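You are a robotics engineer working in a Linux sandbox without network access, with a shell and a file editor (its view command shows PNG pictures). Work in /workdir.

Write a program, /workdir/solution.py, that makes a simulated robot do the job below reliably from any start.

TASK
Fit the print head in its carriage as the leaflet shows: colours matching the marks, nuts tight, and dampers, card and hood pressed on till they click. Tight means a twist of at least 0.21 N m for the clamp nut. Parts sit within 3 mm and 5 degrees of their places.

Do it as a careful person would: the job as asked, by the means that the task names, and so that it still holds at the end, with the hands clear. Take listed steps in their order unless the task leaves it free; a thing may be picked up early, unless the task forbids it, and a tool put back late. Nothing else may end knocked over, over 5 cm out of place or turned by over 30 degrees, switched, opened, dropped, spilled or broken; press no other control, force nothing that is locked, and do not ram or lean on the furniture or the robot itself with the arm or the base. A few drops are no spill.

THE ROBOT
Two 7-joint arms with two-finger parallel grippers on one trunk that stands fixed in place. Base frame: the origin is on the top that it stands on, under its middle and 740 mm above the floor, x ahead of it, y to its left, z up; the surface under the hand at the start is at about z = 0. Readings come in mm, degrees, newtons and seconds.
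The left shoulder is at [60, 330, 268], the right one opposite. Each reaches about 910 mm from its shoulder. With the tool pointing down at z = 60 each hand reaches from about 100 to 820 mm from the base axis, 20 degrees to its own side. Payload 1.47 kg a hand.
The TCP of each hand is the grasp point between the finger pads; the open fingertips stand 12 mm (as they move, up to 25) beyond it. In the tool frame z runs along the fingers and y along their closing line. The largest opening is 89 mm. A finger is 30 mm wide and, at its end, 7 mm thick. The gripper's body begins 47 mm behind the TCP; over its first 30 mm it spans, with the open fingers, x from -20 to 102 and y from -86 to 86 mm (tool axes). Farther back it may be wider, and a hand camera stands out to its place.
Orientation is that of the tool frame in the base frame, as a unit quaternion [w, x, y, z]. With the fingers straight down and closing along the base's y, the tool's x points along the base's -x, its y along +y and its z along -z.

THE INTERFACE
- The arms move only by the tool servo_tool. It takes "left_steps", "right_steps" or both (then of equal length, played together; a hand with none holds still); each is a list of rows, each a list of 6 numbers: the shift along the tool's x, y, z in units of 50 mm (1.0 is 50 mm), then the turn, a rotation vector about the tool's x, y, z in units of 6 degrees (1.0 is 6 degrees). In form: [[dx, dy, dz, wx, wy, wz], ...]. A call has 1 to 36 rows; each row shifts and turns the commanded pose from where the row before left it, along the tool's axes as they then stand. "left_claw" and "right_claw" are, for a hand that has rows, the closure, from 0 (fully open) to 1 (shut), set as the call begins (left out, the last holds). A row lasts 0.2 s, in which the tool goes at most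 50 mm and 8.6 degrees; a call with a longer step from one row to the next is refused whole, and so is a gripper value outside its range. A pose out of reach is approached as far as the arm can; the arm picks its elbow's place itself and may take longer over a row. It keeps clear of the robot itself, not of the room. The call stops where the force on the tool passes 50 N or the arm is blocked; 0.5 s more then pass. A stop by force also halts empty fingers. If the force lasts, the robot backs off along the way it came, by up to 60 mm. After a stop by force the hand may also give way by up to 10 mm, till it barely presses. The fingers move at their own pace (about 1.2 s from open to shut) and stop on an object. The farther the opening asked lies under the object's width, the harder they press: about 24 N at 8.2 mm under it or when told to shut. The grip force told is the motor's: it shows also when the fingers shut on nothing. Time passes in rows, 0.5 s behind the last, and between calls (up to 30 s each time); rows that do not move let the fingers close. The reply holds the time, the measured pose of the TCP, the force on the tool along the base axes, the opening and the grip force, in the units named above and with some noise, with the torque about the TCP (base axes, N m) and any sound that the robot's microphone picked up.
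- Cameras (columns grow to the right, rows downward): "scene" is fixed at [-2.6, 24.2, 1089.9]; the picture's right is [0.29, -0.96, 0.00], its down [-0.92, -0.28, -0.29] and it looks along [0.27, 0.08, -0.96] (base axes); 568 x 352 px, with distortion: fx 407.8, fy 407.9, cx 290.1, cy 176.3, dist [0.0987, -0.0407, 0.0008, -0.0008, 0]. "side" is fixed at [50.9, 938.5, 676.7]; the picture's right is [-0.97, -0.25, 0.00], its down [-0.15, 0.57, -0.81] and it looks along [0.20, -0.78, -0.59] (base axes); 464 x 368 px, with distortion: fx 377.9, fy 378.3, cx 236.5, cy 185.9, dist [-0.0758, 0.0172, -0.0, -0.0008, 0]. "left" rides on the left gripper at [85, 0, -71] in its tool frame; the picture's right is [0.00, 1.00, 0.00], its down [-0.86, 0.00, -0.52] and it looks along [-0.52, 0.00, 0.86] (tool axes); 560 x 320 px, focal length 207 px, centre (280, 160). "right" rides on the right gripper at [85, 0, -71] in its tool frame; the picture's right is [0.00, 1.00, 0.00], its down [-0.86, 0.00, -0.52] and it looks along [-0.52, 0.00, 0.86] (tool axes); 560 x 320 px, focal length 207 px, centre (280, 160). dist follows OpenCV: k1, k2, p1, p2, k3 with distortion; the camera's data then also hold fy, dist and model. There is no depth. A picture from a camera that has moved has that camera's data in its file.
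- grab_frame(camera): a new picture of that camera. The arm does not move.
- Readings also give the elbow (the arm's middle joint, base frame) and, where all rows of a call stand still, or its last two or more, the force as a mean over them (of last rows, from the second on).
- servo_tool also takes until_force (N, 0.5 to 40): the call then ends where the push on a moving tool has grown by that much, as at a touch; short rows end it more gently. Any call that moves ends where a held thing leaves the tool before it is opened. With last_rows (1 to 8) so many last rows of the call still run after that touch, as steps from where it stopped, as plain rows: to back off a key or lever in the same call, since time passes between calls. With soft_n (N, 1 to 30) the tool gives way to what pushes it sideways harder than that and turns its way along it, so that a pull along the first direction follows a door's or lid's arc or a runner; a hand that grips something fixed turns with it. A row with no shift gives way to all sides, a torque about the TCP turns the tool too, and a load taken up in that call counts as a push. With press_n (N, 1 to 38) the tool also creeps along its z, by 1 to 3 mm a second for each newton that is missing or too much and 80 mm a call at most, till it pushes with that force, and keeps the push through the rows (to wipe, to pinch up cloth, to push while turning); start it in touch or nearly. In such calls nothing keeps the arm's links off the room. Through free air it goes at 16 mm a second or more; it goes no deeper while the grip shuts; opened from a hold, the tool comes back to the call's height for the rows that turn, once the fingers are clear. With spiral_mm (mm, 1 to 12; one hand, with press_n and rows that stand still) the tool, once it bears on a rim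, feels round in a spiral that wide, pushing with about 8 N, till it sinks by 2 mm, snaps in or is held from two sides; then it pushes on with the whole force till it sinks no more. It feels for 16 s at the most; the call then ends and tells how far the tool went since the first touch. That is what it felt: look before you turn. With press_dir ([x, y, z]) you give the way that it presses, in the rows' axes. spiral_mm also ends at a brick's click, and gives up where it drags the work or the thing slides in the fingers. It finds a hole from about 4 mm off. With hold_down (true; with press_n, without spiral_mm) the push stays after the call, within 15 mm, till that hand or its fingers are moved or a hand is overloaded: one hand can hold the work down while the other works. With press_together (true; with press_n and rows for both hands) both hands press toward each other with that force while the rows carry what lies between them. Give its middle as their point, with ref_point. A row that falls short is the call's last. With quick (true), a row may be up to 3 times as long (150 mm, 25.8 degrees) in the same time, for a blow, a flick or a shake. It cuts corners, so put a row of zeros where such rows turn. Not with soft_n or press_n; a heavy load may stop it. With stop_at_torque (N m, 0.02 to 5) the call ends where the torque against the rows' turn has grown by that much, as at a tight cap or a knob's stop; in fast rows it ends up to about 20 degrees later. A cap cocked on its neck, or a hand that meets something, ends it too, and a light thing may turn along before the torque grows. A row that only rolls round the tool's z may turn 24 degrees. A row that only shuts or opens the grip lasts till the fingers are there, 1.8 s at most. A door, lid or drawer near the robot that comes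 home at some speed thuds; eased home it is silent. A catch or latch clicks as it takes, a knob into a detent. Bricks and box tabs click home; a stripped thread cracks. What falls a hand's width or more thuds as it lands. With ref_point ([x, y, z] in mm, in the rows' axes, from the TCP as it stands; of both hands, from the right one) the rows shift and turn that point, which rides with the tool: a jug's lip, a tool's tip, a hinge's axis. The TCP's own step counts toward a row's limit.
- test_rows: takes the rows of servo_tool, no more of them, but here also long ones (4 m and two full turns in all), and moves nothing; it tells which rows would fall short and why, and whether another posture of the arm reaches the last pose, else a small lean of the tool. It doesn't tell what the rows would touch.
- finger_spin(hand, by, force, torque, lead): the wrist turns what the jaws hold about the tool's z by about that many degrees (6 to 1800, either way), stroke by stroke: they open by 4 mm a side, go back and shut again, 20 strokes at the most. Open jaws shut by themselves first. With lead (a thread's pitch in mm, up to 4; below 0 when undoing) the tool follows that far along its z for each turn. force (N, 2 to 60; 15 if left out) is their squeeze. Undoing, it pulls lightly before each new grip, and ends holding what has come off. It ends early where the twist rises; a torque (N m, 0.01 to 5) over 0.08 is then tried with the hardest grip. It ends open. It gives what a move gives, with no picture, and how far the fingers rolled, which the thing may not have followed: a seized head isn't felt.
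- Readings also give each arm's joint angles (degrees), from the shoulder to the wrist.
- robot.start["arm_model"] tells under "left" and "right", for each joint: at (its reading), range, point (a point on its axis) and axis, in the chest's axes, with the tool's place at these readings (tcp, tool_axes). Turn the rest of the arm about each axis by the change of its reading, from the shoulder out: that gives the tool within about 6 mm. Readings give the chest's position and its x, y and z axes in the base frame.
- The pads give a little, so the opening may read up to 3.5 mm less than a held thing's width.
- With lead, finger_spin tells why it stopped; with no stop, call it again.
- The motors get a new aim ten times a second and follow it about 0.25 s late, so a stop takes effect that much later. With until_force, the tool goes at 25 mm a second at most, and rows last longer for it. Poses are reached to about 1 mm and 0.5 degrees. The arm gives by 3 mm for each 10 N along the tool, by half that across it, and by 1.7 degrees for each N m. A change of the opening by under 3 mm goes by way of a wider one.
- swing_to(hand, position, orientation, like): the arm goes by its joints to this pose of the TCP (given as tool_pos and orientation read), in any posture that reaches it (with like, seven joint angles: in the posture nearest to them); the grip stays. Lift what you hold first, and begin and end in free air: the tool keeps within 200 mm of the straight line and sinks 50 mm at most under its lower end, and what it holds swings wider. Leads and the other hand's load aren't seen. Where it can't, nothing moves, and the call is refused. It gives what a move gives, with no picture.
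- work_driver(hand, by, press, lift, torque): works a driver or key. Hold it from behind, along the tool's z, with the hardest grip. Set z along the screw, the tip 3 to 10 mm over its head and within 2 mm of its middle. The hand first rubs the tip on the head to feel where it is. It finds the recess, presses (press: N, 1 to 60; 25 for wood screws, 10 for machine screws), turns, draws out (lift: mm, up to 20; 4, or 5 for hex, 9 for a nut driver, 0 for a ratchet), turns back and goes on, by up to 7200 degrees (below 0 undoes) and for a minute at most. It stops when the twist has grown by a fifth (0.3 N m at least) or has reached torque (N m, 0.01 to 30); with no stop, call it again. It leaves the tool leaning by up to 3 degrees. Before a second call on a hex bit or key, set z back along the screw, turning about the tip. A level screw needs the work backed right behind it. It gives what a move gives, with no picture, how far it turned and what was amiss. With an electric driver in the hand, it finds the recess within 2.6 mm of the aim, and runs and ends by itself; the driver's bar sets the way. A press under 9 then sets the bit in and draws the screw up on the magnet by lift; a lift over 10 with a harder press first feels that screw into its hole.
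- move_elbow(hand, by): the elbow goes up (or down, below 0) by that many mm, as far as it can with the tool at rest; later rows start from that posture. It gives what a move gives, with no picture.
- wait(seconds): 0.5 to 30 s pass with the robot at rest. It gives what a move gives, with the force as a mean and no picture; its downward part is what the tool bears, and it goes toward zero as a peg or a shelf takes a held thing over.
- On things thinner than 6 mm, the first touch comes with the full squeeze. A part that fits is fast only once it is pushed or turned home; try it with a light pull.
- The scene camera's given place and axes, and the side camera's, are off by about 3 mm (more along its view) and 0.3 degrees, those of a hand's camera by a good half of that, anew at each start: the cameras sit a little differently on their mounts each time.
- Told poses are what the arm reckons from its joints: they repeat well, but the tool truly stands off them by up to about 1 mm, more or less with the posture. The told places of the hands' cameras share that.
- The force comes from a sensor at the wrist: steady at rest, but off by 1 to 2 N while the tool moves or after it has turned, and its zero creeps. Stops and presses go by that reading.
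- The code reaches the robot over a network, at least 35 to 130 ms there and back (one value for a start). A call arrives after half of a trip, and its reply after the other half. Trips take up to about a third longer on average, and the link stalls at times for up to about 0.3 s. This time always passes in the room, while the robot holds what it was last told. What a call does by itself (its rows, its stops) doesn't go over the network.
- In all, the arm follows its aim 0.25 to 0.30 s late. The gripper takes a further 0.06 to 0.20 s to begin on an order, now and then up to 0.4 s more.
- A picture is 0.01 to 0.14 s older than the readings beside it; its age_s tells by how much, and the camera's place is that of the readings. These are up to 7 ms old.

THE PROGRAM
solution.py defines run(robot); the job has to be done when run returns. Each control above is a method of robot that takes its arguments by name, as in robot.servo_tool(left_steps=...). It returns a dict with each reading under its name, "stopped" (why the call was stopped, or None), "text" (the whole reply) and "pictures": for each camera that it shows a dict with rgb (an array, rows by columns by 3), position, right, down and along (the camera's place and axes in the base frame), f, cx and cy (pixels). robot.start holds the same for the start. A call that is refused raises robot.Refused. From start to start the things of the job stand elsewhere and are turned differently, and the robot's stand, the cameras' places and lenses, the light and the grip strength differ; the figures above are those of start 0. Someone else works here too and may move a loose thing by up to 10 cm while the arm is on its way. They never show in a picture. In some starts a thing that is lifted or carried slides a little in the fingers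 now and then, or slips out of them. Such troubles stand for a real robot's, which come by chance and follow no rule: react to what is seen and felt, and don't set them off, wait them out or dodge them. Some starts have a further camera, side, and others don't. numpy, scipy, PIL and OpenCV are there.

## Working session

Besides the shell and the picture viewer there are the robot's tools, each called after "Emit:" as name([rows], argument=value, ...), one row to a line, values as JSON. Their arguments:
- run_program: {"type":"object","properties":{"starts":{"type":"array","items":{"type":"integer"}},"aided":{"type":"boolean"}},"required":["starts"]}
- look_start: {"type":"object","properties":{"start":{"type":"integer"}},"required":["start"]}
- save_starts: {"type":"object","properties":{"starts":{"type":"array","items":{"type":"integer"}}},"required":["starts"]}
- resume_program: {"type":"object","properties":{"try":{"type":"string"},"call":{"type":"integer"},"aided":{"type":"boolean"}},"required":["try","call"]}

Start 0 reads:
clock: 0.0
left_tool_pos: [362.1, 528.9, 367.4]
left_orientation: [0.0, 0.0, 1.0, -0.001]
left_ft_force: [0.0, 0.0, 0.0]
left_moment: [0.0, 0.0, 0.0]
left_opening: 88.8
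left_gripper_force: 0.1
left_joint angles: [-56.0, -23.3, 17.5, 115.6, 6.9, 86.8, 139.8]
left_elbow: [33.9, 263.1, 557.0]
right_tool_pos: [463.2, 3.2, 324.7]
right_orientation: [0.0, 0.001, 1.0, 0.0]
right_ft_force: [0.0, 0.0, 0.0]
right_moment: [0.0, 0.0, 0.0]
right_opening: 88.8
right_gripper_force: 0.2
right_joint angles: [30.3, 8.9, 10.3, 90.4, -1.6, 80.8, -139.2]
right_elbow: [138.1, -273.1, 550.0]
chest position: [-0.1, -0.0, 268.2]
chest axes: [[1.0, -0.0002, 0.0], [0.0002, 1.0, 0.0], [0.0, 0.0, 1.0]]
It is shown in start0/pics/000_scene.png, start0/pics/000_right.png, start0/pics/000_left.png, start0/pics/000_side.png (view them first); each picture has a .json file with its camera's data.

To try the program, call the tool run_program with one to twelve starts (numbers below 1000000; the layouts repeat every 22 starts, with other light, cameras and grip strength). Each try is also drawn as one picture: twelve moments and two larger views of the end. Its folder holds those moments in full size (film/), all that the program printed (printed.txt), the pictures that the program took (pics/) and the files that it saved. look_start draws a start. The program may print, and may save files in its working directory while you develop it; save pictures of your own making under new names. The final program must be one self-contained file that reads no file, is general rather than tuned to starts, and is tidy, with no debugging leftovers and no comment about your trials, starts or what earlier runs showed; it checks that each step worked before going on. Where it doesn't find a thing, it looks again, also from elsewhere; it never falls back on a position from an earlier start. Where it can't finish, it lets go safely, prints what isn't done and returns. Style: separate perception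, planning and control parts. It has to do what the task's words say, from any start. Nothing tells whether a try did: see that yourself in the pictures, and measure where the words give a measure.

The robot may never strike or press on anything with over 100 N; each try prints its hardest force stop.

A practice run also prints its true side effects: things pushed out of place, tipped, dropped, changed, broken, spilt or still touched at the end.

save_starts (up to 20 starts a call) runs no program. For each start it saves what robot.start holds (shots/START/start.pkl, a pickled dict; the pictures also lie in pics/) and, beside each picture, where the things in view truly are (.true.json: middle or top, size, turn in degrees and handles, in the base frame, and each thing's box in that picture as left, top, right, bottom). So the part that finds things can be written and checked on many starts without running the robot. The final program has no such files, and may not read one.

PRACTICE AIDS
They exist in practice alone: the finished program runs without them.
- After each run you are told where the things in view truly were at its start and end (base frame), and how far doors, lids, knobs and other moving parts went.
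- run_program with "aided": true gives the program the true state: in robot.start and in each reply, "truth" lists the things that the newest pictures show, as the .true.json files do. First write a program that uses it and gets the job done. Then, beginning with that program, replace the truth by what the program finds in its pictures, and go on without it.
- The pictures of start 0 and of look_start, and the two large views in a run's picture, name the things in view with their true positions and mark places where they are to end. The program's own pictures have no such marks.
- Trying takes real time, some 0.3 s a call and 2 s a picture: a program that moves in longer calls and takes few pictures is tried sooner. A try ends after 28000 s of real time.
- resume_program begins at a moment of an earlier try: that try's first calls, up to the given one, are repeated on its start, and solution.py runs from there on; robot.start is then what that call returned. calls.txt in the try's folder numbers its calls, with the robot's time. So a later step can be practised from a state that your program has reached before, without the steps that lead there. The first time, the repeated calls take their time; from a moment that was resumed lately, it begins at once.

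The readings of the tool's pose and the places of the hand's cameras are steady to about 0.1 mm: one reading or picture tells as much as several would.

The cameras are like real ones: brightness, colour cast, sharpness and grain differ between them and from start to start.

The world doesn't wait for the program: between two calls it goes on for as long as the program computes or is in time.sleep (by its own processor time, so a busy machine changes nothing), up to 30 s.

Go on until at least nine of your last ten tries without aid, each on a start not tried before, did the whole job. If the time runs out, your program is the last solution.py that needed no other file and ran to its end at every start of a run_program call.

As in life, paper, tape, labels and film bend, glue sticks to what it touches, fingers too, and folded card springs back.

```bash
cd /workdir && ls -laR . | head -50 && cat start0/pics/*.json; nproc; python3 -V
```

```text
.:
total 16
drwxr-xr-x  4 agent agent 4096 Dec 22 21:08 .
drwxr-xr-x 22 root  root  4096 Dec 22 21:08 ..
drwxr-xr-x  2 agent agent 4096 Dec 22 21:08 pics
drwxr-xr-x  3 agent agent 4096 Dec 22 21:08 start0

./pics:
total 8
drwxr-xr-x 2 agent agent 4096 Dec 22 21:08 .
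drwxr-xr-x 4 agent agent 4096 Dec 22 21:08 ..

./start0:
total 12
drwxr-xr-x 3 agent agent 4096 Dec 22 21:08 .
drwxr-xr-x 4 agent agent 4096 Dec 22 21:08 ..
drwxr-xr-x 2 agent agent 4096 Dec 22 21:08 pics

./start0/pics:
total 976
drwxr-xr-x 2 agent agent   4096 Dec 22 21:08 .
drwxr-xr-x 3 agent agent   4096 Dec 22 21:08 ..
-rw-r--r-- 1 agent agent    192 Jan  1  1970 000_left.json
-rw-r--r-- 1 agent agent 223066 Jan  1  1970 000_left.png
-rw-r--r-- 1 agent agent    192 Jan  1  1970 000_right.json
-rw-r--r-- 1 agent agent 232062 Jan  1  1970 000_right.png
-rw-r--r-- 1 agent agent    273 Jan  1  1970 000_scene.json
-rw-r--r-- 1 agent agent 273507 Jan  1  1970 000_scene.png
-rw-r--r-- 1 agent agent    271 Jan  1  1970 000_side.json
-rw-r--r-- 1 agent agent 241306 Jan  1  1970 000_side.png
{"position": [277.4, 527.6, 438.3], "right": [-0.0014, 1.0, -0.0011], "down": [0.856, 0.0018, 0.5171], "along": [0.5171, -0.0002, -0.856], "f": 207.4, "cx": 280.0, "cy": 160.0, "age_s": 0.032}{"position": [377.9, 3.2, 395.4], "right": [0.0011, 1.0, -0.0002], "down": [0.8559, -0.0008, 0.5171], "along": [0.5171, -0.0007, -0.8559], "f": 207.4, "cx": 280.0, "cy": 160.0, "age_s": 0.045}{"position": [-2.6, 24.2, 1089.9], "right": [0.2912, -0.9567, 0.0], "down": [-0.9168, -0.2791, -0.2856], "along": [0.2732, 0.0832, -0.9583], "f": 407.8, "cx": 290.1, "cy": 176.3, "fy": 407.9, "dist": [0.0987, -0.0407, 0.0008, -0.0008, 0], "model": "radial", "age_s": 0.079}{"position": [50.9, 938.5, 676.7], "right": [-0.968, -0.2511, 0.0], "down": [-0.1487, 0.5734, -0.8056], "along": [0.2023, -0.7798, -0.5924], "f": 377.9, "cx": 236.5, "cy": 185.9, "fy": 378.3, "dist": [-0.0758, 0.0172, -0.0, -0.0008, 0], "model": "radial", "age_s": 0.076}2
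Python 3.13.15
```

View /workdir/start0/pics/000_scene.png

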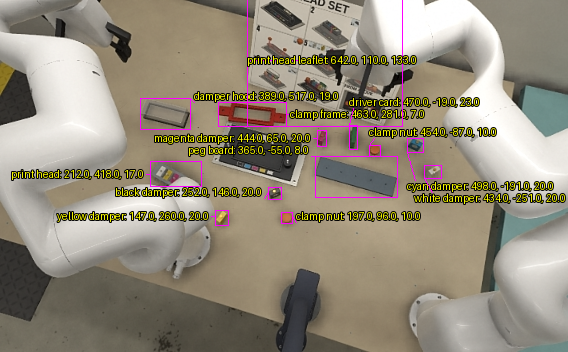

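View /workdir/start0/pics/000_right.png

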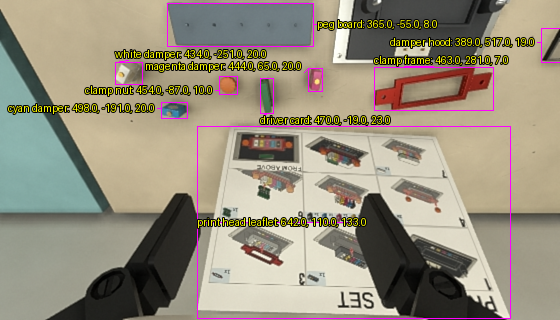

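View /workdir/start0/pics/000_left.png

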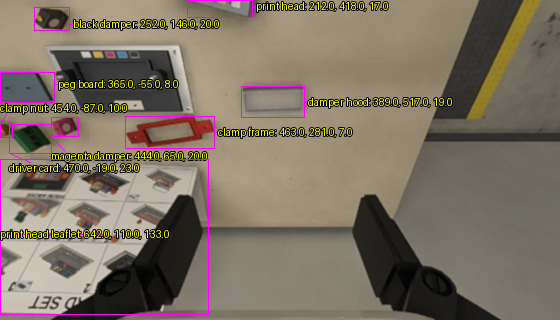

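View /workdir/start0/pics/000_side.png

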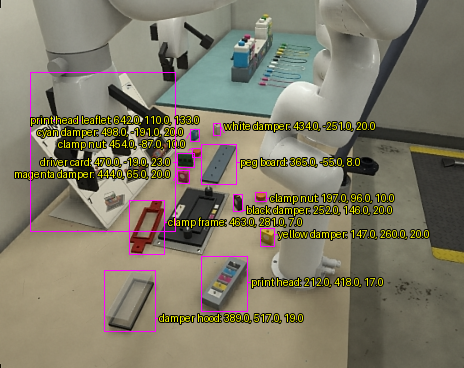

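Emit:
save_starts(starts=[0,1,2,3,4,5,6,7,8,9,10,11,12,13,14,15,16,17,18,19])

```text
shots/0: start.pkl, pics/000_scene.true.json, pics/000_right.true.json, pics/000_left.true.json, pics/000_side.true.json
shots/1: start.pkl, pics/000_scene.true.json, pics/000_right.true.json, pics/000_left.true.json, pics/000_side.true.json
shots/2: start.pkl, pics/000_scene.true.json, pics/000_right.true.json, pics/000_left.true.json, pics/000_side.true.json
shots/3: start.pkl, pics/000_scene.true.json, pics/000_right.true.json, pics/000_left.true.json, pics/000_side.true.json
shots/4: start.pkl, pics/000_scene.true.json, pics/000_right.true.json, pics/000_left.true.json, pics/000_side.true.json
shots/5: start.pkl, pics/000_scene.true.json, pics/000_right.true.json, pics/000_left.true.json, pics/000_side.true.json
shots/6: start.pkl, pics/000_scene.true.json, pics/000_right.true.json, pics/000_left.true.json, pics/000_side.true.json
shots/7: start.pkl, pics/000_scene.true.json, pics/000_right.true.json, pics/000_left.true.json, pics/000_side.true.json
shots/8: start.pkl, pics/000_scene.true.json, pics/000_right.true.json, pics/000_left.true.json, pics/000_side.true.json
shots/9: start.pkl, pics/000_scene.true.json, pics/000_right.true.json, pics/000_left.true.json, pics/000_side.true.json
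shots/10: start.pkl, pics/000_scene.true.json, pics/000_right.true.json, pics/000_left.true.json, pics/000_side.true.json
shots/11: start.pkl, pics/000_scene.true.json, pics/000_right.true.json, pics/000_left.true.json, pics/000_side.true.json
shots/12: start.pkl, pics/000_scene.true.json, pics/000_right.true.json, pics/000_left.true.json, pics/000_side.true.json
shots/13: start.pkl, pics/000_scene.true.json, pics/000_right.true.json, pics/000_left.true.json, pics/000_side.true.json
shots/14: start.pkl, pics/000_scene.true.json, pics/000_right.true.json, pics/000_left.true.json, pics/000_side.true.json
shots/15: start.pkl, pics/000_scene.true.json, pics/000_right.true.json, pics/000_left.true.json, pics/000_side.true.json
shots/16: start.pkl, pics/000_scene.true.json, pics/000_right.true.json, pics/000_left.true.json, pics/000_side.true.json
shots/17: start.pkl, pics/000_scene.true.json, pics/000_right.true.json, pics/000_left.true.json, pics/000_side.true.json
shots/18: start.pkl, pics/000_scene.true.json, pics/000_right.true.json, pics/000_left.true.json, pics/000_side.true.json
shots/19: start.pkl, pics/000_scene.true.json, pics/000_right.true.json, pics/000_left.true.json, pics/000_side.true.json
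```

```bash
cd /workdir && ls -R shots | head -40; cat shots/0/pics/*scene*.true.json
```

```text
shots:
0
1
10
11
12
13
14
15
16
17
18
19
2
3
4
5
6
7
8
9

shots/0:
pics
start.pkl

shots/0/pics:
000_left.json
000_left.png
000_left.true.json
000_right.json
000_right.png
000_right.true.json
000_scene.json
000_scene.png
000_scene.true.json
000_side.json
000_side.png
000_side.true.json

{"time_s": 0.0, "things": [{"name": "print head", "centre": [212.0, 418.0, 17.0], "size": [132.0, 44.0, 33.0], "yaw": 77.0, "tilt": 0, "foot_top_z": [0.0, 33.0], "box": [150, 161, 201, 186]}, {"name": "clamp frame", "centre": [463.0, 281.0, 7.0], "size": [198.0, 56.0, 13.0], "yaw": -81.0, "tilt": 0, "foot_top_z": [0.0, 13.0], "box": [218, 102, 286, 126]}, {"name": "clamp nut", "centre": [197.0, 96.0, 10.0], "size": [28.0, 28.0, 20.0], "yaw": -7.0, "tilt": 0, "foot_top_z": [0.0, 20.0], "box": [281, 212, 292, 223]}, {"name": "clamp nut", "centre": [454.0, -87.0, 10.0], "size": [28.0, 28.0, 20.0], "yaw": 122.0, "tilt": 0, "foot_top_z": [0.0, 20.0], "box": [369, 145, 380, 156]}, {"name": "black damper", "centre": [252.0, 146.0, 20.0], "size": [14.0, 30.0, 40.0], "yaw": -139.0, "tilt": 0, "foot_top_z": [0.0, 40.0], "box": [268, 187, 281, 199]}, {"name": "cyan damper", "centre": [498.0, -191.0, 20.0], "size": [14.0, 30.0, 40.0], "yaw": -12.0, "tilt": 0, "foot_top_z": [0.0, 40.0], "box": [407, 138, 423, 152]}, {"name": "magenta damper", "centre": [444.0, 65.0, 20.0], "size": [14.0, 30.0, 40.0], "yaw": -96.0, "tilt": 0, "foot_top_z": [0.0, 40.0], "box": [317, 130, 326, 146]}, {"name": "yellow damper", "centre": [147.0, 260.0, 20.0], "size": [14.0, 30.0, 40.0], "yaw": -108.0, "tilt": 0, "foot_top_z": [0.0, 40.0], "box": [215, 210, 228, 225]}, {"name": "white damper", "centre": [434.0, -251.0, 20.0],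 "size": [14.0, 30.0, 40.0], "yaw": 48.0, "tilt": 0, "foot_top_z": [0.0, 40.0], "box": [424, 165, 441, 178]}, {"name": "driver card", "centre": [470.0, -19.0, 23.0], "size": [50.0, 14.0, 46.0], "yaw": 8.0, "tilt": 0, "foot_top_z": [0.0, 46.0], "box": [349, 125, 357, 149]}, {"name": "damper hood", "centre": [389.0, 517.0, 19.0], "size": [121.0, 49.0, 38.0], "yaw": 92.0, "tilt": 0, "foot_top_z": [0.0, 38.0], "box": [140, 98, 190, 129]}, {"name": "print head leaflet", "centre": [642.0, 110.0, 133.0], "size": [420.0, 193.0, 265.0], "yaw": -93.0, "tilt": 0, "foot_top_z": [0.0, 265.0], "box": [247, -1, 402, 126]}, {"name": "peg board", "centre": [365.0, -55.0, 8.0], "size": [220.0, 56.0, 16.0], "yaw": -90.0, "tilt": 0, "foot_top_z": [0.0, 16.0], "box": [315, 156, 397, 197]}]}
```

Emit:
save_starts(starts=[20,21,22,23,24,25,26,27,28,29,30,31,32,33,34,35,36,37,38,39])

```text
shots/20: start.pkl, pics/000_scene.true.json, pics/000_right.true.json, pics/000_left.true.json, pics/000_side.true.json
shots/21: start.pkl, pics/000_scene.true.json, pics/000_right.true.json, pics/000_left.true.json, pics/000_side.true.json
shots/22: start.pkl, pics/000_scene.true.json, pics/000_right.true.json, pics/000_left.true.json, pics/000_side.true.json
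shots/23: start.pkl, pics/000_scene.true.json, pics/000_right.true.json, pics/000_left.true.json, pics/000_side.true.json
shots/24: start.pkl, pics/000_scene.true.json, pics/000_right.true.json, pics/000_left.true.json, pics/000_side.true.json
shots/25: start.pkl, pics/000_scene.true.json, pics/000_right.true.json, pics/000_left.true.json, pics/000_side.true.json
shots/26: start.pkl, pics/000_scene.true.json, pics/000_right.true.json, pics/000_left.true.json, pics/000_side.true.json
shots/27: start.pkl, pics/000_scene.true.json, pics/000_right.true.json, pics/000_left.true.json, pics/000_side.true.json
shots/28: start.pkl, pics/000_scene.true.json, pics/000_right.true.json, pics/000_left.true.json, pics/000_side.true.json
shots/29: start.pkl, pics/000_scene.true.json, pics/000_right.true.json, pics/000_left.true.json, pics/000_side.true.json
start 30: the simulator could not run this start; take another
shots/31: start.pkl, pics/000_scene.true.json, pics/000_right.true.json, pics/000_left.true.json, pics/000_side.true.json
shots/32: start.pkl, pics/000_scene.true.json, pics/000_right.true.json, pics/000_left.true.json, pics/000_side.true.json
shots/33: start.pkl, pics/000_scene.true.json, pics/000_right.true.json, pics/000_left.true.json, pics/000_side.true.json
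shots/34: start.pkl, pics/000_scene.true.json, pics/000_right.true.json, pics/000_left.true.json, pics/000_side.true.json
shots/35: start.pkl, pics/000_scene.true.json, pics/000_right.true.json, pics/000_left.true.json, pics/000_side.true.json
start 36: the simulator could not run this start; take another
shots/37: start.pkl, pics/000_scene.true.json, pics/000_right.true.json, pics/000_left.true.json, pics/000_side.true.json
shots/38: start.pkl, pics/000_scene.true.json, pics/000_right.true.json, pics/000_left.true.json, pics/000_side.true.json
shots/39: start.pkl, pics/000_scene.true.json, pics/000_right.true.json, pics/000_left.true.json, pics/000_side.true.json
```

```bash
cd /workdir && cat > /tmp/a.py <<'E'
import pickle, json, numpy as np
s=pickle.load(open('shots/0/start.pkl','rb'))
for k,v in s.items():
    if k=='pictures':
        for c,p in v.items(): print(c,{a:(b if a!='rgb' else b.shape) for a,b in p.items()})
    else: print(k,v)
for i in range(20):
    d={}
    for c in ['scene','left','right','side']:
        try:
            for t in json.load(open(f'shots/{i}/pics/000_{c}.true.json'))['things']:
                d[(t['name'],tuple(t['centre']))]=t
        except FileNotFoundError: pass
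    s=pickle.load(open(f'shots/{i}/start.pkl','rb'))
    print(i, s['left_tool_pos'], s['right_tool_pos'],s['chest position'], s['pictures']['scene']['position'],s['pictures']['scene']['rgb'].shape)
    for t in d.values(): print('   ',t['name'],t['centre'],t['size'],t['yaw'],t['tilt'], [k for k in t if k not in('name','centre','size','yaw','tilt','foot_top_z','box')])
E
python3 /tmp/a.py; pip list 2>/dev/null
```

```text
stopped None
text clock: 0.0
left_tool_pos: [362.1, 528.9, 367.4]
left_orientation: [0.0, 0.0, 1.0, -0.001]
left_ft_force: [0.0, 0.0, 0.0]
left_moment: [0.0, 0.0, 0.0]
left_opening: 88.8
left_gripper_force: 0.1
left_joint angles: [-56.0, -23.3, 17.5, 115.6, 6.9, 86.8, 139.8]
left_elbow: [33.9, 263.1, 557.0]
right_tool_pos: [463.2, 3.2, 324.7]
right_orientation: [0.0, 0.001, 1.0, 0.0]
right_ft_force: [0.0, 0.0, 0.0]
right_moment: [0.0, 0.0, 0.0]
right_opening: 88.8
right_gripper_force: 0.2
right_joint angles: [30.3, 8.9, 10.3, 90.4, -1.6, 80.8, -139.2]
right_elbow: [138.1, -273.1, 550.0]
chest position: [-0.1, -0.0, 268.2]
chest axes: [[1.0, -0.0002, 0.0], [0.0002, 1.0, 0.0], [0.0, 0.0, 1.0]]
clock 0.0
left_tool_pos [362.1, 528.9, 367.4]
left_orientation [0.0, 0.0, 1.0, -0.001]
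left_ft_force [0.0, 0.0, 0.0]
left_moment [0.0, 0.0, 0.0]
left_opening 88.8
left_gripper_force 0.1
left_joint angles [-56.0, -23.3, 17.5, 115.6, 6.9, 86.8, 139.8]
left_elbow [33.9, 263.1, 557.0]
right_tool_pos [463.2, 3.2, 324.7]
right_orientation [0.0, 0.001, 1.0, 0.0]
right_ft_force [0.0, 0.0, 0.0]
right_moment [0.0, 0.0, 0.0]
right_opening 88.8
right_gripper_force 0.2
right_joint angles [30.3, 8.9, 10.3, 90.4, -1.6, 80.8, -139.2]
right_elbow [138.1, -273.1, 550.0]
chest position [-0.1, -0.0, 268.2]
chest axes [[1.0, -0.0002, 0.0], [0.0002, 1.0, 0.0], [0.0, 0.0, 1.0]]
scene {'position': array([  -2.6,   24.2, 1089.9]), 'right': array([ 0.2912, -0.9567,  0.    ]), 'down': array([-0.9168, -0.2791, -0.2856]), 'along': array([ 0.2732,  0.0832, -0.9583]), 'f': 407.8, 'cx': 290.1, 'cy': 176.3, 'fy': 407.9, 'dist': array([ 0.0987, -0.0407,  0.0008, -0.0008,  0.    ]), 'model': 'radial', 'age_s': 0.079, 'rgb': (352, 568, 3)}
right {'position': array([377.9,   3.2, 395.4]), 'right': array([ 1.1e-03,  1.0e+00, -2.0e-04]), 'down': array([ 8.559e-01, -8.000e-04,  5.171e-01]), 'along': array([ 5.171e-01, -7.000e-04, -8.559e-01]), 'f': 207.4, 'cx': 280.0, 'cy': 160.0, 'age_s': 0.045, 'rgb': (320, 560, 3)}
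left {'position': array([277.4, 527.6, 438.3]), 'right': array([-0.0014,  1.    , -0.0011]), 'down': array([0.856 , 0.0018, 0.5171]), 'along': array([ 5.171e-01, -2.000e-04, -8.560e-01]), 'f': 207.4, 'cx': 280.0, 'cy': 160.0, 'age_s': 0.032, 'rgb': (320, 560, 3)}
side {'position': array([ 50.9, 938.5, 676.7]), 'right': array([-0.968 , -0.2511,  0.    ]), 'down': array([-0.1487,  0.5734, -0.8056]), 'along': array([ 0.2023, -0.7798, -0.5924]), 'f': 377.9, 'cx': 236.5, 'cy': 185.9, 'fy': 378.3, 'dist': array([-0.0758,  0.0172, -0.    , -0.0008,  0.    ]), 'model': 'radial', 'age_s': 0.076, 'rgb': (368, 464, 3)}
arm_model {'left': {'at': [-56.0, -23.31, 17.47, 115.61, 6.86, 86.8, 139.77], 'range': [[-175.0, 175.0], [-116.0, 118.0], [-175.0, 175.0], [-3.0, 181.0], [-175.0, 175.0], [-95.0, 178.0], [-175.0, 175.0]], 'point': [[60.0, 330.0, 0.0], [60.0, 330.0, 0.0], [-4.8, 233.9, 269.1], [34.0, 263.2, 288.9], [304.2, 480.0, 346.4], [304.2, 480.0, 346.4], [362.1, 529.1, 249.3]], 'axis': [[0.0, 0.0, -1.0], [-0.8291, 0.5592, 0.0], [0.2212, 0.328, -0.9184], [-0.6367, 0.7619, 0.1188], [-0.7618, -0.6454, 0.0566], [-0.6464, 0.763, -0.0006], [0.0002, 0.0009, 1.0]], 'slides': [False, False, False, False, False, False, False], 'tcp': [362.1, 528.9, 99.5], 'tool_axes': [[-1.0, -0.0007, 0.0002], [-0.0007, 1.0, -0.0009], [-0.0002, -0.0009, -1.0]]}, 'right': {'at': [30.27, 8.9, 10.31, 90.4, -1.61, 80.84, -139.17], 'range': [[-175.0, 175.0], [-116.0, 118.0], [-175.0, 175.0], [-3.0, 181.0], [-175.0, 175.0], [-95.0, 178.0], [-175.0, 175.0]], 'point': [[60.0, -330.0, 0.0], [60.0, -330.0, 0.0], [99.2, -307.1, 289.5], [138.5, -273.3, 281.5], [405.5, -46.3, 303.5], [405.5, -46.3, 303.5], [463.1, 3.2, 206.5]], 'axis': [[0.0, 0.0, 1.0], [-0.5041, 0.8637, 0.0], [0.1336, 0.078, 0.988], [-0.6487, 0.7605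, 0.0277], [0.7483, 0.644, -0.1591], [-0.6523, 0.7579, -0.0001], [0.0, -0.0001, -1.0]], 'slides': [False, False, False, False, False, False, False], 'tcp': [463.1, 3.2, 56.7], 'tool_axes': [[-1.0, 0.002, 0.0], [0.002, 1.0, -0.0001], [0.0, -0.0001, -1.0]]}}
0 [362.1, 528.9, 367.4] [463.2, 3.2, 324.7] [-0.1, -0.0, 268.2] [  -2.6   24.2 1089.9] (352, 568, 3)
    print head [212.0, 418.0, 17.0] [132.0, 44.0, 33.0] 77.0 0 []
    clamp frame [463.0, 281.0, 7.0] [198.0, 56.0, 13.0] -81.0 0 []
    clamp nut [197.0, 96.0, 10.0] [28.0, 28.0, 20.0] -7.0 0 []
    clamp nut [454.0, -87.0, 10.0] [28.0, 28.0, 20.0] 122.0 0 []
    black damper [252.0, 146.0, 20.0] [14.0, 30.0, 40.0] -139.0 0 []
    cyan damper [498.0, -191.0, 20.0] [14.0, 30.0, 40.0] -12.0 0 []
    magenta damper [444.0, 65.0, 20.0] [14.0, 30.0, 40.0] -96.0 0 []
    yellow damper [147.0, 260.0, 20.0] [14.0, 30.0, 40.0] -108.0 0 []
    white damper [434.0, -251.0, 20.0] [14.0, 30.0, 40.0] 48.0 0 []
    driver card [470.0, -19.0, 23.0] [50.0, 14.0, 46.0] 8.0 0 []
    damper hood [389.0, 517.0, 19.0] [121.0, 49.0, 38.0] 92.0 0 []
    print head leaflet [642.0, 110.0, 133.0] [420.0, 193.0, 265.0] -93.0 0 []
    peg board [365.0, -55.0, 8.0] [220.0, 56.0, 16.0] -90.0 0 []
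1 [520.3, -36.2, 273.3] [397.5, -525.5, 314.8] [-0.0, -0.1, 268.1] [  14.5 -180.9 1031. ] (352, 568, 3)
    print head [134.0, -159.0, 17.0] [132.0, 44.0, 33.0] -104.0 0 []
    clamp frame [173.0, 62.0, 7.0] [198.0, 56.0, 13.0] -143.0 0 []
    clamp nut [684.0, -495.0, 10.0] [28.0, 28.0, 20.0] 96.0 0 []
    clamp nut [271.0, -216.0, 10.0] [28.0, 28.0, 20.0] 125.0 0 []
    black damper [461.0, -93.0, 20.0] [14.0, 30.0, 40.0] 167.0 0 []
    cyan damper [419.0, -409.0, 20.0] [14.0, 30.0, 40.0] -72.0 0 []
    magenta damper [533.0, -419.0, 7.0] [14.0, 30.0, 40.0] 32.0 90 []
    yellow damper [568.0, -183.0, 20.0] [14.0, 30.0, 40.0] -150.0 0 []
    white damper [606.0, -290.0, 20.0] [14.0, 30.0, 40.0] 41.0 0 []
    driver card [570.0, -505.0, 23.0] [50.0, 14.0, 46.0] -32.0 0 []
    damper hood [250.0, -19.0, 19.0] [121.0, 49.0, 38.0] -155.0 0 []
    print head leaflet [633.0, -16.0, 133.0] [420.0, 193.0, 265.0] -42.0 0 []
    peg board [571.0, -363.0, 8.0] [220.0, 56.0, 16.0] -48.0 0 []
2 [462.2, 14.6, 356.0] [344.1, -388.5, 333.0] [-0.1, 0.1, 267.9] [ 245.  -597.2 1456. ] (352, 568, 3)
    print head [132.0, -135.0, 17.0] [132.0, 44.0, 33.0] 57.0 0 []
    clamp frame [181.0, 143.0, 7.0] [198.0, 56.0, 13.0] -112.0 0 []
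    clamp nut [763.0, -354.0, 10.0] [28.0, 28.0, 20.0] 156.0 0 []
    clamp nut [323.0, -286.0, 10.0] [28.0, 28.0, 20.0] -114.0 0 []
    black damper [515.0, -286.0, 20.0] [14.0, 30.0, 40.0] 136.0 0 []
    cyan damper [471.0, -111.0, 20.0] [14.0, 30.0, 40.0] 38.0 0 []
    magenta damper [540.0, -310.0, 7.0] [14.0, 30.0, 40.0] 46.0 90 []
    yellow damper [563.0, -295.0, 20.0] [14.0, 30.0, 40.0] 46.0 0 []
    white damper [576.0, -387.0, 15.0] [14.0, 30.0, 40.0] 117.0 90 []
    driver card [549.0, -171.0, 23.0] [50.0, 14.0, 46.0] 38.0 0 []
    damper hood [350.0, 93.0, 19.0] [121.0, 49.0, 38.0] -143.0 0 []
    print head leaflet [658.0, -22.0, 133.0] [420.0, 193.0, 265.0] -44.0 0 []
    peg board [530.0, -429.0, 8.0] [220.0, 56.0, 16.0] -63.0 0 []
3 [361.4, 537.4, 321.2] [385.1, 70.5, 363.5] [-0.1, -0.1, 267.9] [ -49.5   32.  1007.2] (352, 568, 3)
    print head [269.0, 504.0, 17.0] [132.0, 44.0, 33.0] 62.0 0 []
    clamp frame [194.0, 291.0, 7.0] [198.0, 56.0, 13.0] 61.0 0 []
    clamp nut [473.0, 272.0, 10.0] [28.0, 28.0, 20.0] 31.0 0 []
    clamp nut [164.0, 93.0, 10.0] [28.0, 28.0, 20.0] -79.0 0 []
    black damper [227.0, 63.0, 20.0] [14.0, 30.0, 40.0] -134.0 0 []
    cyan damper [489.0, 193.0, 20.0] [14.0, 30.0, 40.0] 12.0 0 []
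    magenta damper [248.0, 141.0, 20.0] [14.0, 30.0, 40.0] 14.0 0 []
    yellow damper [283.0, 45.0, 20.0] [14.0, 30.0, 40.0] -72.0 0 []
    white damper [456.0, 39.0, 20.0] [14.0, 30.0, 40.0] -102.0 0 []
    driver card [271.0, -212.0, 23.0] [50.0, 14.0, 46.0] 51.0 0 []
    damper hood [498.0, 420.0, 19.0] [121.0, 49.0, 38.0] 123.0 0 []
    print head leaflet [636.0, 121.0, 133.0] [420.0, 193.0, 265.0] -91.0 0 []
    peg board [365.0, -55.0, 8.0] [220.0, 56.0, 16.0] -90.0 0 []
4 [371.4, 354.1, 340.3] [390.6, 27.0, 367.2] [-0.1, -0.1, 267.7] [  40.5  296.9 1044.3] (352, 568, 3)
    print head [193.0, 406.0, 17.0] [132.0, 44.0, 33.0] 148.0 0 []
    clamp frame [338.0, 469.0, 7.0] [198.0, 56.0, 13.0] -108.0 0 []
    clamp nut [277.0, -181.0, 10.0] [28.0, 28.0, 20.0] -139.0 0 []
    clamp nut [439.0, 0.0, 10.0] [28.0, 28.0, 20.0] -19.0 0 []
    black damper [382.0, 80.0, 20.0] [14.0, 30.0, 40.0] 71.0 0 []
    cyan damper [179.0, 175.0, 20.0] [14.0, 30.0, 40.0] -84.0 0 []
    magenta damper [194.0, 35.0, 20.0] [14.0, 30.0, 40.0] 75.0 0 []
    yellow damper [469.0, 202.0, 20.0] [14.0, 30.0, 40.0] 124.0 0 []
    white damper [469.0, 63.0, 20.0] [14.0, 30.0, 40.0] 169.0 0 []
    driver card [480.0, -78.0, 23.0] [50.0, 14.0, 46.0] -115.0 0 []
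    damper hood [542.0, 428.0, 19.0] [121.0, 49.0, 38.0] -169.0 0 []
    print head leaflet [629.0, 53.0, 133.0] [420.0, 193.0, 265.0] -91.0 0 []
    peg board [365.0, -55.0, 8.0] [220.0, 56.0, 16.0] -90.0 0 []
5 [456.0, -78.1, 267.8] [404.8, -496.7, 314.7] [0.1, 0.0, 268.1] [ 194.8 -274.5 1101. ] (352, 568, 3)
    print head [107.0, -50.0, 17.0] [132.0, 44.0, 33.0] 54.0 0 []
    clamp frame [251.0, 42.0, 7.0] [198.0, 56.0, 13.0] -56.0 0 []
    clamp nut [296.0, -321.0, 10.0] [28.0, 28.0, 20.0] 135.0 0 []
    clamp nut [605.0, -229.0, 10.0] [28.0, 28.0, 20.0] 102.0 0 []
    black damper [353.0, -294.0, 20.0] [14.0, 30.0, 40.0] 46.0 0 []
    cyan damper [516.0, -164.0, 20.0] [14.0, 30.0, 40.0] 62.0 0 []
    magenta damper [710.0, -301.0, 20.0] [14.0, 30.0, 40.0] 30.0 0 []
    yellow damper [570.0, -177.0, 20.0] [14.0, 30.0, 40.0] 170.0 0 []
    white damper [365.0, -418.0, 20.0] [14.0, 30.0, 40.0] 138.0 0 []
    driver card [272.0, -257.0, 23.0] [50.0, 14.0, 46.0] -115.0 0 []
    damper hood [183.0, -236.0, 19.0] [121.0, 49.0, 38.0] -151.0 0 []
    print head leaflet [676.0, -56.0, 133.0] [420.0, 193.0, 265.0] -45.0 0 []
    peg board [580.0, -346.0, 8.0] [220.0, 56.0, 16.0] -45.0 0 []
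6 [372.0, 275.3, 345.7] [384.3, -75.0, 299.6] [0.0, 0.0, 268.1] [ 302.9   15.8 1094.1] (352, 568, 3)
    print head [282.0, 357.0, 17.0] [132.0, 44.0, 33.0] 53.0 0 []
    clamp frame [543.0, 387.0, 7.0] [198.0, 56.0, 13.0] -130.0 0 []
    clamp nut [396.0, 105.0, 10.0] [28.0, 28.0, 20.0] 93.0 0 []
    clamp nut [137.0, 212.0, 10.0] [28.0, 28.0, 20.0] 69.0 0 []
    black damper [270.0, -150.0, 20.0] [14.0, 30.0, 40.0] -123.0 0 []
    cyan damper [183.0, -83.0, 20.0] [14.0, 30.0, 40.0] -96.0 0 []
    magenta damper [59.0, -149.0, 20.0] [14.0, 30.0, 40.0] -61.0 0 []
    yellow damper [211.0, 284.0, 20.0] [14.0, 30.0, 40.0] 14.0 0 []
    white damper [328.0, 20.0, 20.0] [14.0, 30.0, 40.0] 154.0 0 []
    driver card [258.0, -20.0, 23.0] [50.0, 14.0, 46.0] -152.0 0 []
    damper hood [653.0, 318.0, 19.0] [121.0, 49.0, 38.0] 53.0 0 []
    print head leaflet [521.0, 13.0, 133.0] [420.0, 193.0, 265.0] -131.0 0 []
    peg board [148.0, -14.0, 8.0] [220.0, 56.0, 16.0] -135.0 0 []
7 [434.3, 448.0, 287.2] [386.9, 59.2, 280.1] [0.1, -0.1, 268.0] [ 384.2  153.8 1191.6] (352, 568, 3)
    print head [220.0, 384.0, 17.0] [132.0, 44.0, 33.0] 53.0 0 []
    clamp frame [255.0, 622.0, 7.0] [198.0, 56.0, 13.0] 112.0 0 []
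    clamp nut [213.0, 247.0, 10.0] [28.0, 28.0, 20.0] 111.0 0 []
    clamp nut [233.0, 193.0, 10.0] [28.0, 28.0, 20.0] 25.0 0 []
    black damper [230.0, 61.0, 20.0] [14.0, 30.0, 40.0] 167.0 0 []
    cyan damper [453.0, 379.0, 20.0] [14.0, 30.0, 40.0] 116.0 0 []
    magenta damper [511.0, -211.0, 20.0] [14.0, 30.0, 40.0] 97.0 0 []
    yellow damper [453.0, 95.0, 7.0] [14.0, 30.0, 40.0] 161.0 90 []
    white damper [485.0, 75.0, 20.0] [14.0, 30.0, 40.0] -103.0 0 []
    driver card [181.0, 100.0, 23.0] [50.0, 14.0, 46.0] -128.0 0 []
    damper hood [468.0, 481.0, 19.0] [121.0, 49.0, 38.0] -60.0 0 []
    peg board [365.0, -55.0, 8.0] [220.0, 56.0, 16.0] -90.0 0 []
    print head leaflet [638.0, 96.0, 133.0] [420.0, 193.0, 265.0] -86.0 0 []
8 [364.4, 506.1, 311.6] [386.7, 58.6, 297.8] [-0.0, 0.1, 268.2] [ 404.5  355.6 1106.6] (352, 568, 3)
    print head [404.0, 511.0, 17.0] [132.0, 44.0, 33.0] -82.0 0 []
    clamp frame [526.0, 413.0, 7.0] [198.0, 56.0, 13.0] -111.0 0 []
    clamp nut [191.0, 217.0, 10.0] [28.0, 28.0, 20.0] 103.0 0 []
    clamp nut [194.0, 300.0, 10.0] [28.0, 28.0, 20.0] -49.0 0 []
    black damper [159.0, 114.0, 20.0] [14.0, 30.0, 40.0] -129.0 0 []
    cyan damper [89.0, 17.0, 20.0] [14.0, 30.0, 40.0] 95.0 0 []
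    magenta damper [233.0, 87.0, 10.0] [14.0, 30.0, 40.0] 45.0 97 []
    yellow damper [174.0, -143.0, 20.0] [14.0, 30.0, 40.0] -102.0 0 []
    white damper [155.0, 256.0, 20.0] [14.0, 30.0, 40.0] 90.0 0 []
    driver card [263.0, -18.0, 23.0] [50.0, 14.0, 46.0] 51.0 0 []
    damper hood [611.0, 269.0, 19.0] [121.0, 49.0, 38.0] -65.0 0 []
    print head leaflet [472.0, -55.0, 133.0] [420.0, 193.0, 265.0] -144.0 0 []
    peg board [148.0, -14.0, 8.0] [220.0, 56.0, 16.0] -135.0 0 []
9 [337.0, 317.2, 348.9] [462.4, -18.5, 352.0] [-0.1, 0.0, 268.0] [ -21.7  234.8 1081.3] (352, 568, 3)
    print head [156.0, 207.0, 17.0] [132.0, 44.0, 33.0] 114.0 0 []
    clamp frame [269.0, 473.0, 7.0] [198.0, 56.0, 13.0] -17.0 0 []
    clamp nut [443.0, 6.0, 10.0] [28.0, 28.0, 20.0] 33.0 0 []
    clamp nut [250.0, 184.0, 10.0] [28.0, 28.0, 20.0] 99.0 0 []
    black damper [241.0, 92.0, 20.0] [14.0, 30.0, 40.0] -57.0 0 []
    cyan damper [450.0, 313.0, 20.0] [14.0, 30.0, 40.0] -160.0 0 []
    magenta damper [445.0, -107.0, 20.0] [14.0, 30.0, 40.0] 69.0 0 []
    yellow damper [182.0, 25.0, 20.0] [14.0, 30.0, 40.0] 55.0 0 []
    white damper [491.0, 242.0, 20.0] [14.0, 30.0, 40.0] 105.0 0 []
    driver card [505.0, -171.0, 23.0] [50.0, 14.0, 46.0] 68.0 0 []
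    damper hood [512.0, 459.0, 19.0] [121.0, 49.0, 38.0] -23.0 0 []
    print head leaflet [638.0, 70.0, 133.0] [420.0, 193.0, 265.0] -89.0 0 []
    peg board [365.0, -55.0, 8.0] [220.0, 56.0, 16.0] -90.0 0 []
10 [405.9, 496.0, 297.2] [388.8, 53.1, 279.5] [0.0, 0.2, 268.1] [ 389.5   50.6 1100.6] (352, 568, 3)
    print head [195.0, 382.0, 17.0] [132.0, 44.0, 33.0] -154.0 0 []
    clamp frame [352.0, 478.0, 7.0] [198.0, 56.0, 13.0] -84.0 0 []
    clamp nut [504.0, -84.0, 10.0] [28.0, 28.0, 20.0] 121.0 0 []
    clamp nut [184.0, 218.0, 10.0] [28.0, 28.0, 20.0] -91.0 0 []
    black damper [152.0, 89.0, 20.0] [14.0, 30.0, 40.0] -50.0 0 []
    cyan damper [136.0, 164.0, 20.0] [14.0, 30.0, 40.0] 143.0 0 []
    magenta damper [162.0, -128.0, 20.0] [14.0, 30.0, 40.0] 32.0 0 []
    yellow damper [463.0, 94.0, 20.0] [14.0, 30.0, 40.0] -18.0 0 []
    white damper [483.0, 249.0, 20.0] [14.0, 30.0, 40.0] 100.0 0 []
    driver card [476.0, -163.0, 23.0] [50.0, 14.0, 46.0] -47.0 0 []
    damper hood [517.0, 518.0, 19.0] [121.0, 49.0, 38.0] -140.0 0 []
    peg board [365.0, -55.0, 8.0] [220.0, 56.0, 16.0] -90.0 0 []
    print head leaflet [658.0, 101.0, 133.0] [420.0, 193.0, 265.0] -92.0 0 []
11 [339.1, 195.4, 353.9] [458.8, -60.6, 361.2] [-0.1, 0.1, 268.1] [ -80.1  177.8 1001.3] (352, 568, 3)
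    print head [365.0, 289.0, 17.0] [132.0, 44.0, 33.0] -12.0 0 []
    clamp frame [173.0, 217.0, 7.0] [198.0, 56.0, 13.0] 93.0 0 []
    clamp nut [405.0, 17.0, 10.0] [28.0, 28.0, 20.0] 127.0 0 []
    clamp nut [379.0, -33.0, 10.0] [28.0, 28.0, 20.0] -135.0 0 []
    black damper [217.0, -117.0, 20.0] [14.0, 30.0, 40.0] 40.0 0 []
    cyan damper [169.0, 25.0, 20.0] [14.0, 30.0, 40.0] -126.0 0 []
    magenta damper [351.0, -82.0, 20.0] [14.0, 30.0, 40.0] 154.0 0 []
    yellow damper [95.0, 123.0, 20.0] [14.0, 30.0, 40.0] -23.0 0 []
    white damper [108.0, -2.0, 20.0] [14.0, 30.0, 40.0] -142.0 0 []
    driver card [-53.0, -118.0, 23.0] [50.0, 14.0, 46.0] 116.0 0 []
    damper hood [556.0, 198.0, 19.0] [121.0, 49.0, 38.0] 61.0 0 []
    print head leaflet [502.0, -133.0, 133.0] [420.0, 193.0, 265.0] -139.0 0 []
12 [407.6, 219.9, 270.1] [379.0, -99.8, 365.4] [-0.0, 0.1, 268.0] [ -46.   -44.  1099.7] (352, 568, 3)
    print head [115.0, 169.0, 17.0] [132.0, 44.0, 33.0] 95.0 0 []
    clamp frame [280.0, 484.0, 7.0] [198.0, 56.0, 13.0] -113.0 0 []
    clamp nut [461.0, -201.0, 10.0] [28.0, 28.0, 20.0] -32.0 0 []
    clamp nut [418.0, 92.0, 10.0] [28.0, 28.0, 20.0] -2.0 0 []
    black damper [296.0, -296.0, 20.0] [14.0, 30.0, 40.0] 13.0 0 []
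    cyan damper [219.0, 298.0, 20.0] [14.0, 30.0, 40.0] 141.0 0 []
    magenta damper [112.0, -156.0, 20.0] [14.0, 30.0, 40.0] 104.0 0 []
    yellow damper [453.0, 45.0, 20.0] [14.0, 30.0, 40.0] 161.0 0 []
    white damper [180.0, 102.0, 20.0] [14.0, 30.0, 40.0] -157.0 0 []
    driver card [246.0, -114.0, 23.0] [50.0, 14.0, 46.0] 95.0 0 []
    damper hood [398.0, 486.0, 19.0] [121.0, 49.0, 38.0] -94.0 0 []
    print head leaflet [586.0, 150.0, 133.0] [420.0, 193.0, 265.0] -90.0 0 []
    peg board [315.0, -105.0, 8.0] [220.0, 56.0, 16.0] -90.0 0 []
13 [416.8, 512.0, 305.9] [384.9, 68.8, 330.1] [0.1, 0.1, 268.1] [ 648.7  455.8 1026.3] (352, 568, 3)
    print head [239.0, 389.0, 17.0] [132.0, 44.0, 33.0] -78.0 0 []
    clamp frame [604.0, 436.0, 7.0] [198.0, 56.0, 13.0] 50.0 0 []
    clamp nut [493.0, 183.0, 10.0] [28.0, 28.0, 20.0] 107.0 0 []
    clamp nut [176.0, 284.0, 10.0] [28.0, 28.0, 20.0] -112.0 0 []
    black damper [315.0, -4.0, 20.0] [14.0, 30.0, 40.0] 153.0 0 []
    cyan damper [313.0, 290.0, 9.0] [14.0, 30.0, 40.0] 135.0 95 []
    magenta damper [130.0, 194.0, 20.0] [14.0, 30.0, 40.0] 126.0 0 []
    yellow damper [273.0, 52.0, 10.0] [14.0, 30.0, 40.0] 45.0 85 []
    white damper [282.0, -69.0, 20.0] [14.0, 30.0, 40.0] -131.0 0 []
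    driver card [41.0, 119.0, 23.0] [50.0, 14.0, 46.0] 27.0 0 []
    damper hood [422.0, 510.0, 19.0] [121.0, 49.0, 38.0] -137.0 0 []
    print head leaflet [544.0, -9.0, 133.0] [420.0, 193.0, 265.0] -138.0 0 []
    peg board [148.0, -14.0, 8.0] [220.0, 56.0, 16.0] -135.0 0 []
14 [450.0, 488.2, 285.9] [463.2, 7.9, 345.6] [-0.1, -0.1, 268.0] [ 400.2  196.5 1070. ] (352, 568, 3)
    print head [469.0, 483.0, 17.0] [132.0, 44.0, 33.0] 70.0 0 []
    clamp frame [312.0, 428.0, 7.0] [198.0, 56.0, 13.0] -64.0 0 []
    clamp nut [183.0, -92.0, 10.0] [28.0, 28.0, 20.0] -1.0 0 []
    clamp nut [112.0, 240.0, 10.0] [28.0, 28.0, 20.0] -117.0 0 []
    black damper [315.0, 11.0, 20.0] [14.0, 30.0, 40.0] -80.0 0 []
    cyan damper [170.0, 145.0, 20.0] [14.0, 30.0, 40.0] -178.0 0 []
    magenta damper [105.0, 103.0, 20.0] [14.0, 30.0, 40.0] 145.0 0 []
    yellow damper [115.0, 45.0, 20.0] [14.0, 30.0, 40.0] -48.0 0 []
    white damper [184.0, 251.0, 20.0] [14.0, 30.0, 40.0] 40.0 0 []
    driver card [247.0, 257.0, 23.0] [50.0, 14.0, 46.0] -166.0 0 []
    damper hood [637.0, 280.0, 19.0] [121.0, 49.0, 38.0] 128.0 0 []
    print head leaflet [497.0, -66.0, 133.0] [420.0, 193.0, 265.0] -139.0 0 []
15 [434.4, 494.0, 359.2] [390.2, 28.8, 360.0] [-0.1, -0.2, 268.1] [ 406.7  308.3 1119.6] (352, 568, 3)
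    print head [335.0, 423.0, 17.0] [132.0, 44.0, 33.0] -108.0 0 []
    clamp frame [484.0, 374.0, 7.0] [198.0, 56.0, 13.0] -115.0 0 []
    clamp nut [469.0, 108.0, 10.0] [28.0, 28.0, 20.0] 150.0 0 []
    clamp nut [176.0, 327.0, 10.0] [28.0, 28.0, 20.0] -106.0 0 []
    black damper [393.0, 59.0, 20.0] [14.0, 30.0, 40.0] -116.0 0 []
    cyan damper [292.0, -39.0, 20.0] [14.0, 30.0, 40.0] 173.0 0 []
    magenta damper [180.0, 113.0, 20.0] [14.0, 30.0, 40.0] -18.0 0 []
    yellow damper [242.0, 255.0, 20.0] [14.0, 30.0, 40.0] -118.0 0 []
    white damper [15.0, -117.0, 20.0] [14.0, 30.0, 40.0] -151.0 0 []
    driver card [48.0, -193.0, 23.0] [50.0, 14.0, 46.0] -168.0 0 []
    damper hood [689.0, 193.0, 19.0] [121.0, 49.0, 38.0] -155.0 0 []
    print head leaflet [510.0, -60.0, 133.0] [420.0, 193.0, 265.0] -137.0 0 []
    peg board [148.0, -14.0, 8.0] [220.0, 56.0, 16.0] -135.0 0 []
16 [309.3, 458.9, 263.2] [388.2, 52.1, 311.0] [-0.0, -0.0, 268.0] [ 519.8  485.3 1008.2] (352, 568, 3)
    print head [233.0, 499.0, 17.0] [132.0, 44.0, 33.0] 10.0 0 []
    clamp frame [392.0, 467.0, 7.0] [198.0, 56.0, 13.0] -120.0 0 []
    clamp nut [236.0, -6.0, 10.0] [28.0, 28.0, 20.0] -4.0 0 []
    clamp nut [148.0, 140.0, 10.0] [28.0, 28.0, 20.0] 166.0 0 []
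    black damper [315.0, 89.0, 24.0] [14.0, 30.0, 40.0] -162.0 18 []
    cyan damper [166.0, 90.0, 20.0] [14.0, 30.0, 40.0] 95.0 0 []
    magenta damper [459.0, 50.0, 20.0] [14.0, 30.0, 40.0] 97.0 0 []
    yellow damper [275.0, 200.0, 23.0] [14.0, 30.0, 40.0] 80.0 12 []
    white damper [467.0, 140.0, 20.0] [14.0, 30.0, 40.0] 69.0 0 []
    driver card [460.0, -85.0, 23.0] [50.0, 14.0, 46.0] -179.0 0 []
    damper hood [599.0, 421.0, 19.0] [121.0, 49.0, 38.0] 94.0 0 []
    print head leaflet [622.0, 86.0, 133.0] [420.0, 193.0, 265.0] -94.0 0 []
    peg board [365.0, -55.0, 8.0] [220.0, 56.0, 16.0] -90.0 0 []
17 [345.1, 477.8, 350.2] [462.7, -11.5, 341.2] [0.0, -0.1, 268.1] [ 239.3  -55.5 1051.9] (352, 568, 3)
    print head [332.0, 413.0, 17.0] [132.0, 44.0, 33.0] -125.0 0 []
    clamp frame [515.0, 365.0, 7.0] [198.0, 56.0, 13.0] -139.0 0 []
    clamp nut [178.0, -154.0, 10.0] [28.0, 28.0, 20.0] -133.0 0 []
    clamp nut [238.0, -76.0, 10.0] [28.0, 28.0, 20.0] -138.0 0 []
    black damper [170.0, 271.0, 20.0] [14.0, 30.0, 40.0] 159.0 0 []
    cyan damper [504.0, 189.0, 20.0] [14.0, 30.0, 40.0] -58.0 0 []
    magenta damper [189.0, 44.0, 30.0] [14.0, 30.0, 40.0] 171.0 0 []
    yellow damper [306.0, 305.0, 20.0] [14.0, 30.0, 40.0] 125.0 0 []
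    white damper [468.0, 164.0, 20.0] [14.0, 30.0, 40.0] -149.0 0 []
    driver card [31.0, 140.0, 23.0] [50.0, 14.0, 46.0] -105.0 0 []
    damper hood [610.0, 246.0, 19.0] [121.0, 49.0, 38.0] 112.0 0 []
    print head leaflet [503.0, -45.0, 133.0] [420.0, 193.0, 265.0] -130.0 0 []
18 [432.4, 466.5, 264.1] [389.5, 38.9, 317.7] [0.1, 0.0, 268.0] [ 436.8   72.3 1468. ] (352, 568, 3)
    print head [269.0, 456.0, 17.0] [132.0, 44.0, 33.0] 22.0 0 []
    clamp frame [424.0, 201.0, 7.0] [198.0, 56.0, 13.0] -108.0 0 []
    clamp nut [279.0, 364.0, 10.0] [28.0, 28.0, 20.0] -9.0 0 []
    clamp nut [405.0, 15.0, 10.0] [28.0, 28.0, 20.0] -143.0 0 []
    black damper [493.0, -139.0, 20.0] [14.0, 30.0, 40.0] -170.0 0 []
    cyan damper [196.0, 256.0, 20.0] [14.0, 30.0, 40.0] -114.0 0 []
    magenta damper [461.0, -292.0, 20.0] [14.0, 30.0, 40.0] -142.0 0 []
    yellow damper [357.0, -303.0, 20.0] [14.0, 30.0, 40.0] 3.0 0 []
    white damper [176.0, 82.0, 20.0] [14.0, 30.0, 40.0] 58.0 0 []
    driver card [211.0, -288.0, 23.0] [50.0, 14.0, 46.0] -78.0 0 []
    damper hood [475.0, 437.0, 19.0] [121.0, 49.0, 38.0] 171.0 0 []
    print head leaflet [606.0, 115.0, 133.0] [420.0, 193.0, 265.0] -91.0 0 []
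    peg board [315.0, -105.0, 8.0] [220.0, 56.0, 16.0] -90.0 0 []
19 [391.7, 507.1, 282.9] [462.9, -12.1, 302.0] [0.1, -0.1, 268.0] [ 271.3  475.4 1067.4] (352, 568, 3)
    print head [294.0, 433.0, 17.0] [132.0, 44.0, 33.0] -73.0 0 []
    clamp frame [578.0, 390.0, 7.0] [198.0, 56.0, 13.0] 18.0 0 []
    clamp nut [106.0, 220.0, 10.0] [28.0, 28.0, 20.0] -20.0 0 []
    clamp nut [227.0, 306.0, 10.0] [28.0, 28.0, 20.0] 5.0 0 []
    black damper [270.0, -59.0, 20.0] [14.0, 30.0, 40.0] 12.0 0 []
    cyan damper [303.0, 19.0, 20.0] [14.0, 30.0, 40.0] -53.0 0 []
    magenta damper [147.0, -95.0, 20.0] [14.0, 30.0, 40.0] -70.0 0 []
    yellow damper [409.0, 97.0, 20.0] [14.0, 30.0, 40.0] -61.0 0 []
    white damper [181.0, 161.0, 20.0] [14.0, 30.0, 40.0] -41.0 0 []
    driver card [193.0, -125.0, 23.0] [50.0, 14.0, 46.0] 39.0 0 []
    damper hood [679.0, 170.0, 19.0] [121.0, 49.0, 38.0] -8.0 0 []
    print head leaflet [469.0, -74.0, 133.0] [420.0, 193.0, 265.0] -135.0 0 []
    peg board [148.0, -14.0, 8.0] [220.0, 56.0, 16.0] -135.0 0 []
```

```bash
cd /workdir && python3 -c "
import cv2, scipy, numpy, PIL; print(cv2.__version__, scipy.__version__, numpy.__version__, PIL.__version__)
import pkgutil; print([m.name for m in pkgutil.iter_modules() if 'site-packages' in str(m.module_finder)])
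"; free -g; df -h /workdir /tmp; which gcc g++ cc clang; lscpu | head -20
mkdir -p v; cat > /tmp/m.py <<'E'
import cv2, numpy as np
ims=[cv2.imread(f'shots/{i}/pics/000_scene.png') for i in range(9)]
cv2.imwrite('v/m.png',np.vstack([np.hstack(ims[r*3:r*3+3]) for r in range(3)]))
im=cv2.imread('shots/0/pics/000_right.png')
cv2.imwrite('v/r.png',cv2.resize(im[::-1,::-1],None,fx=3,fy=3,interpolation=cv2.INTER_CUBIC))
E
python3 /tmp/m.py
```

```text
4.12.0 1.16.1 2.3.5 12.3.0
['OpenGL', 'PIL', 'absl', 'etils', 'fsspec', 'glfw', 'importlib_resources', 'mujoco', 'numpy', 'scipy', 'typing_extensions', 'zipp']
               total        used        free      shared  buff/cache   available
Mem:               3           0           3           0           0           3
Swap:              0           0           0
Filesystem      Size  Used Avail Use% Mounted on
/dev/vda        252G  1.5G   80G   2% /
/dev/vda        252G  1.5G   80G   2% /which: no gcc in (/usr/local/sbin:/usr/local/bin:/usr/sbin:/usr/bin:/sbin:/bin)
which: no g++ in (/usr/local/sbin:/usr/local/bin:/usr/sbin:/usr/bin:/sbin:/bin)
which: no cc in (/usr/local/sbin:/usr/local/bin:/usr/sbin:/usr/bin:/sbin:/bin)
which: no clang in (/usr/local/sbin:/usr/local/bin:/usr/sbin:/usr/bin:/sbin:/bin)
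bash: lscpu: command not found
```

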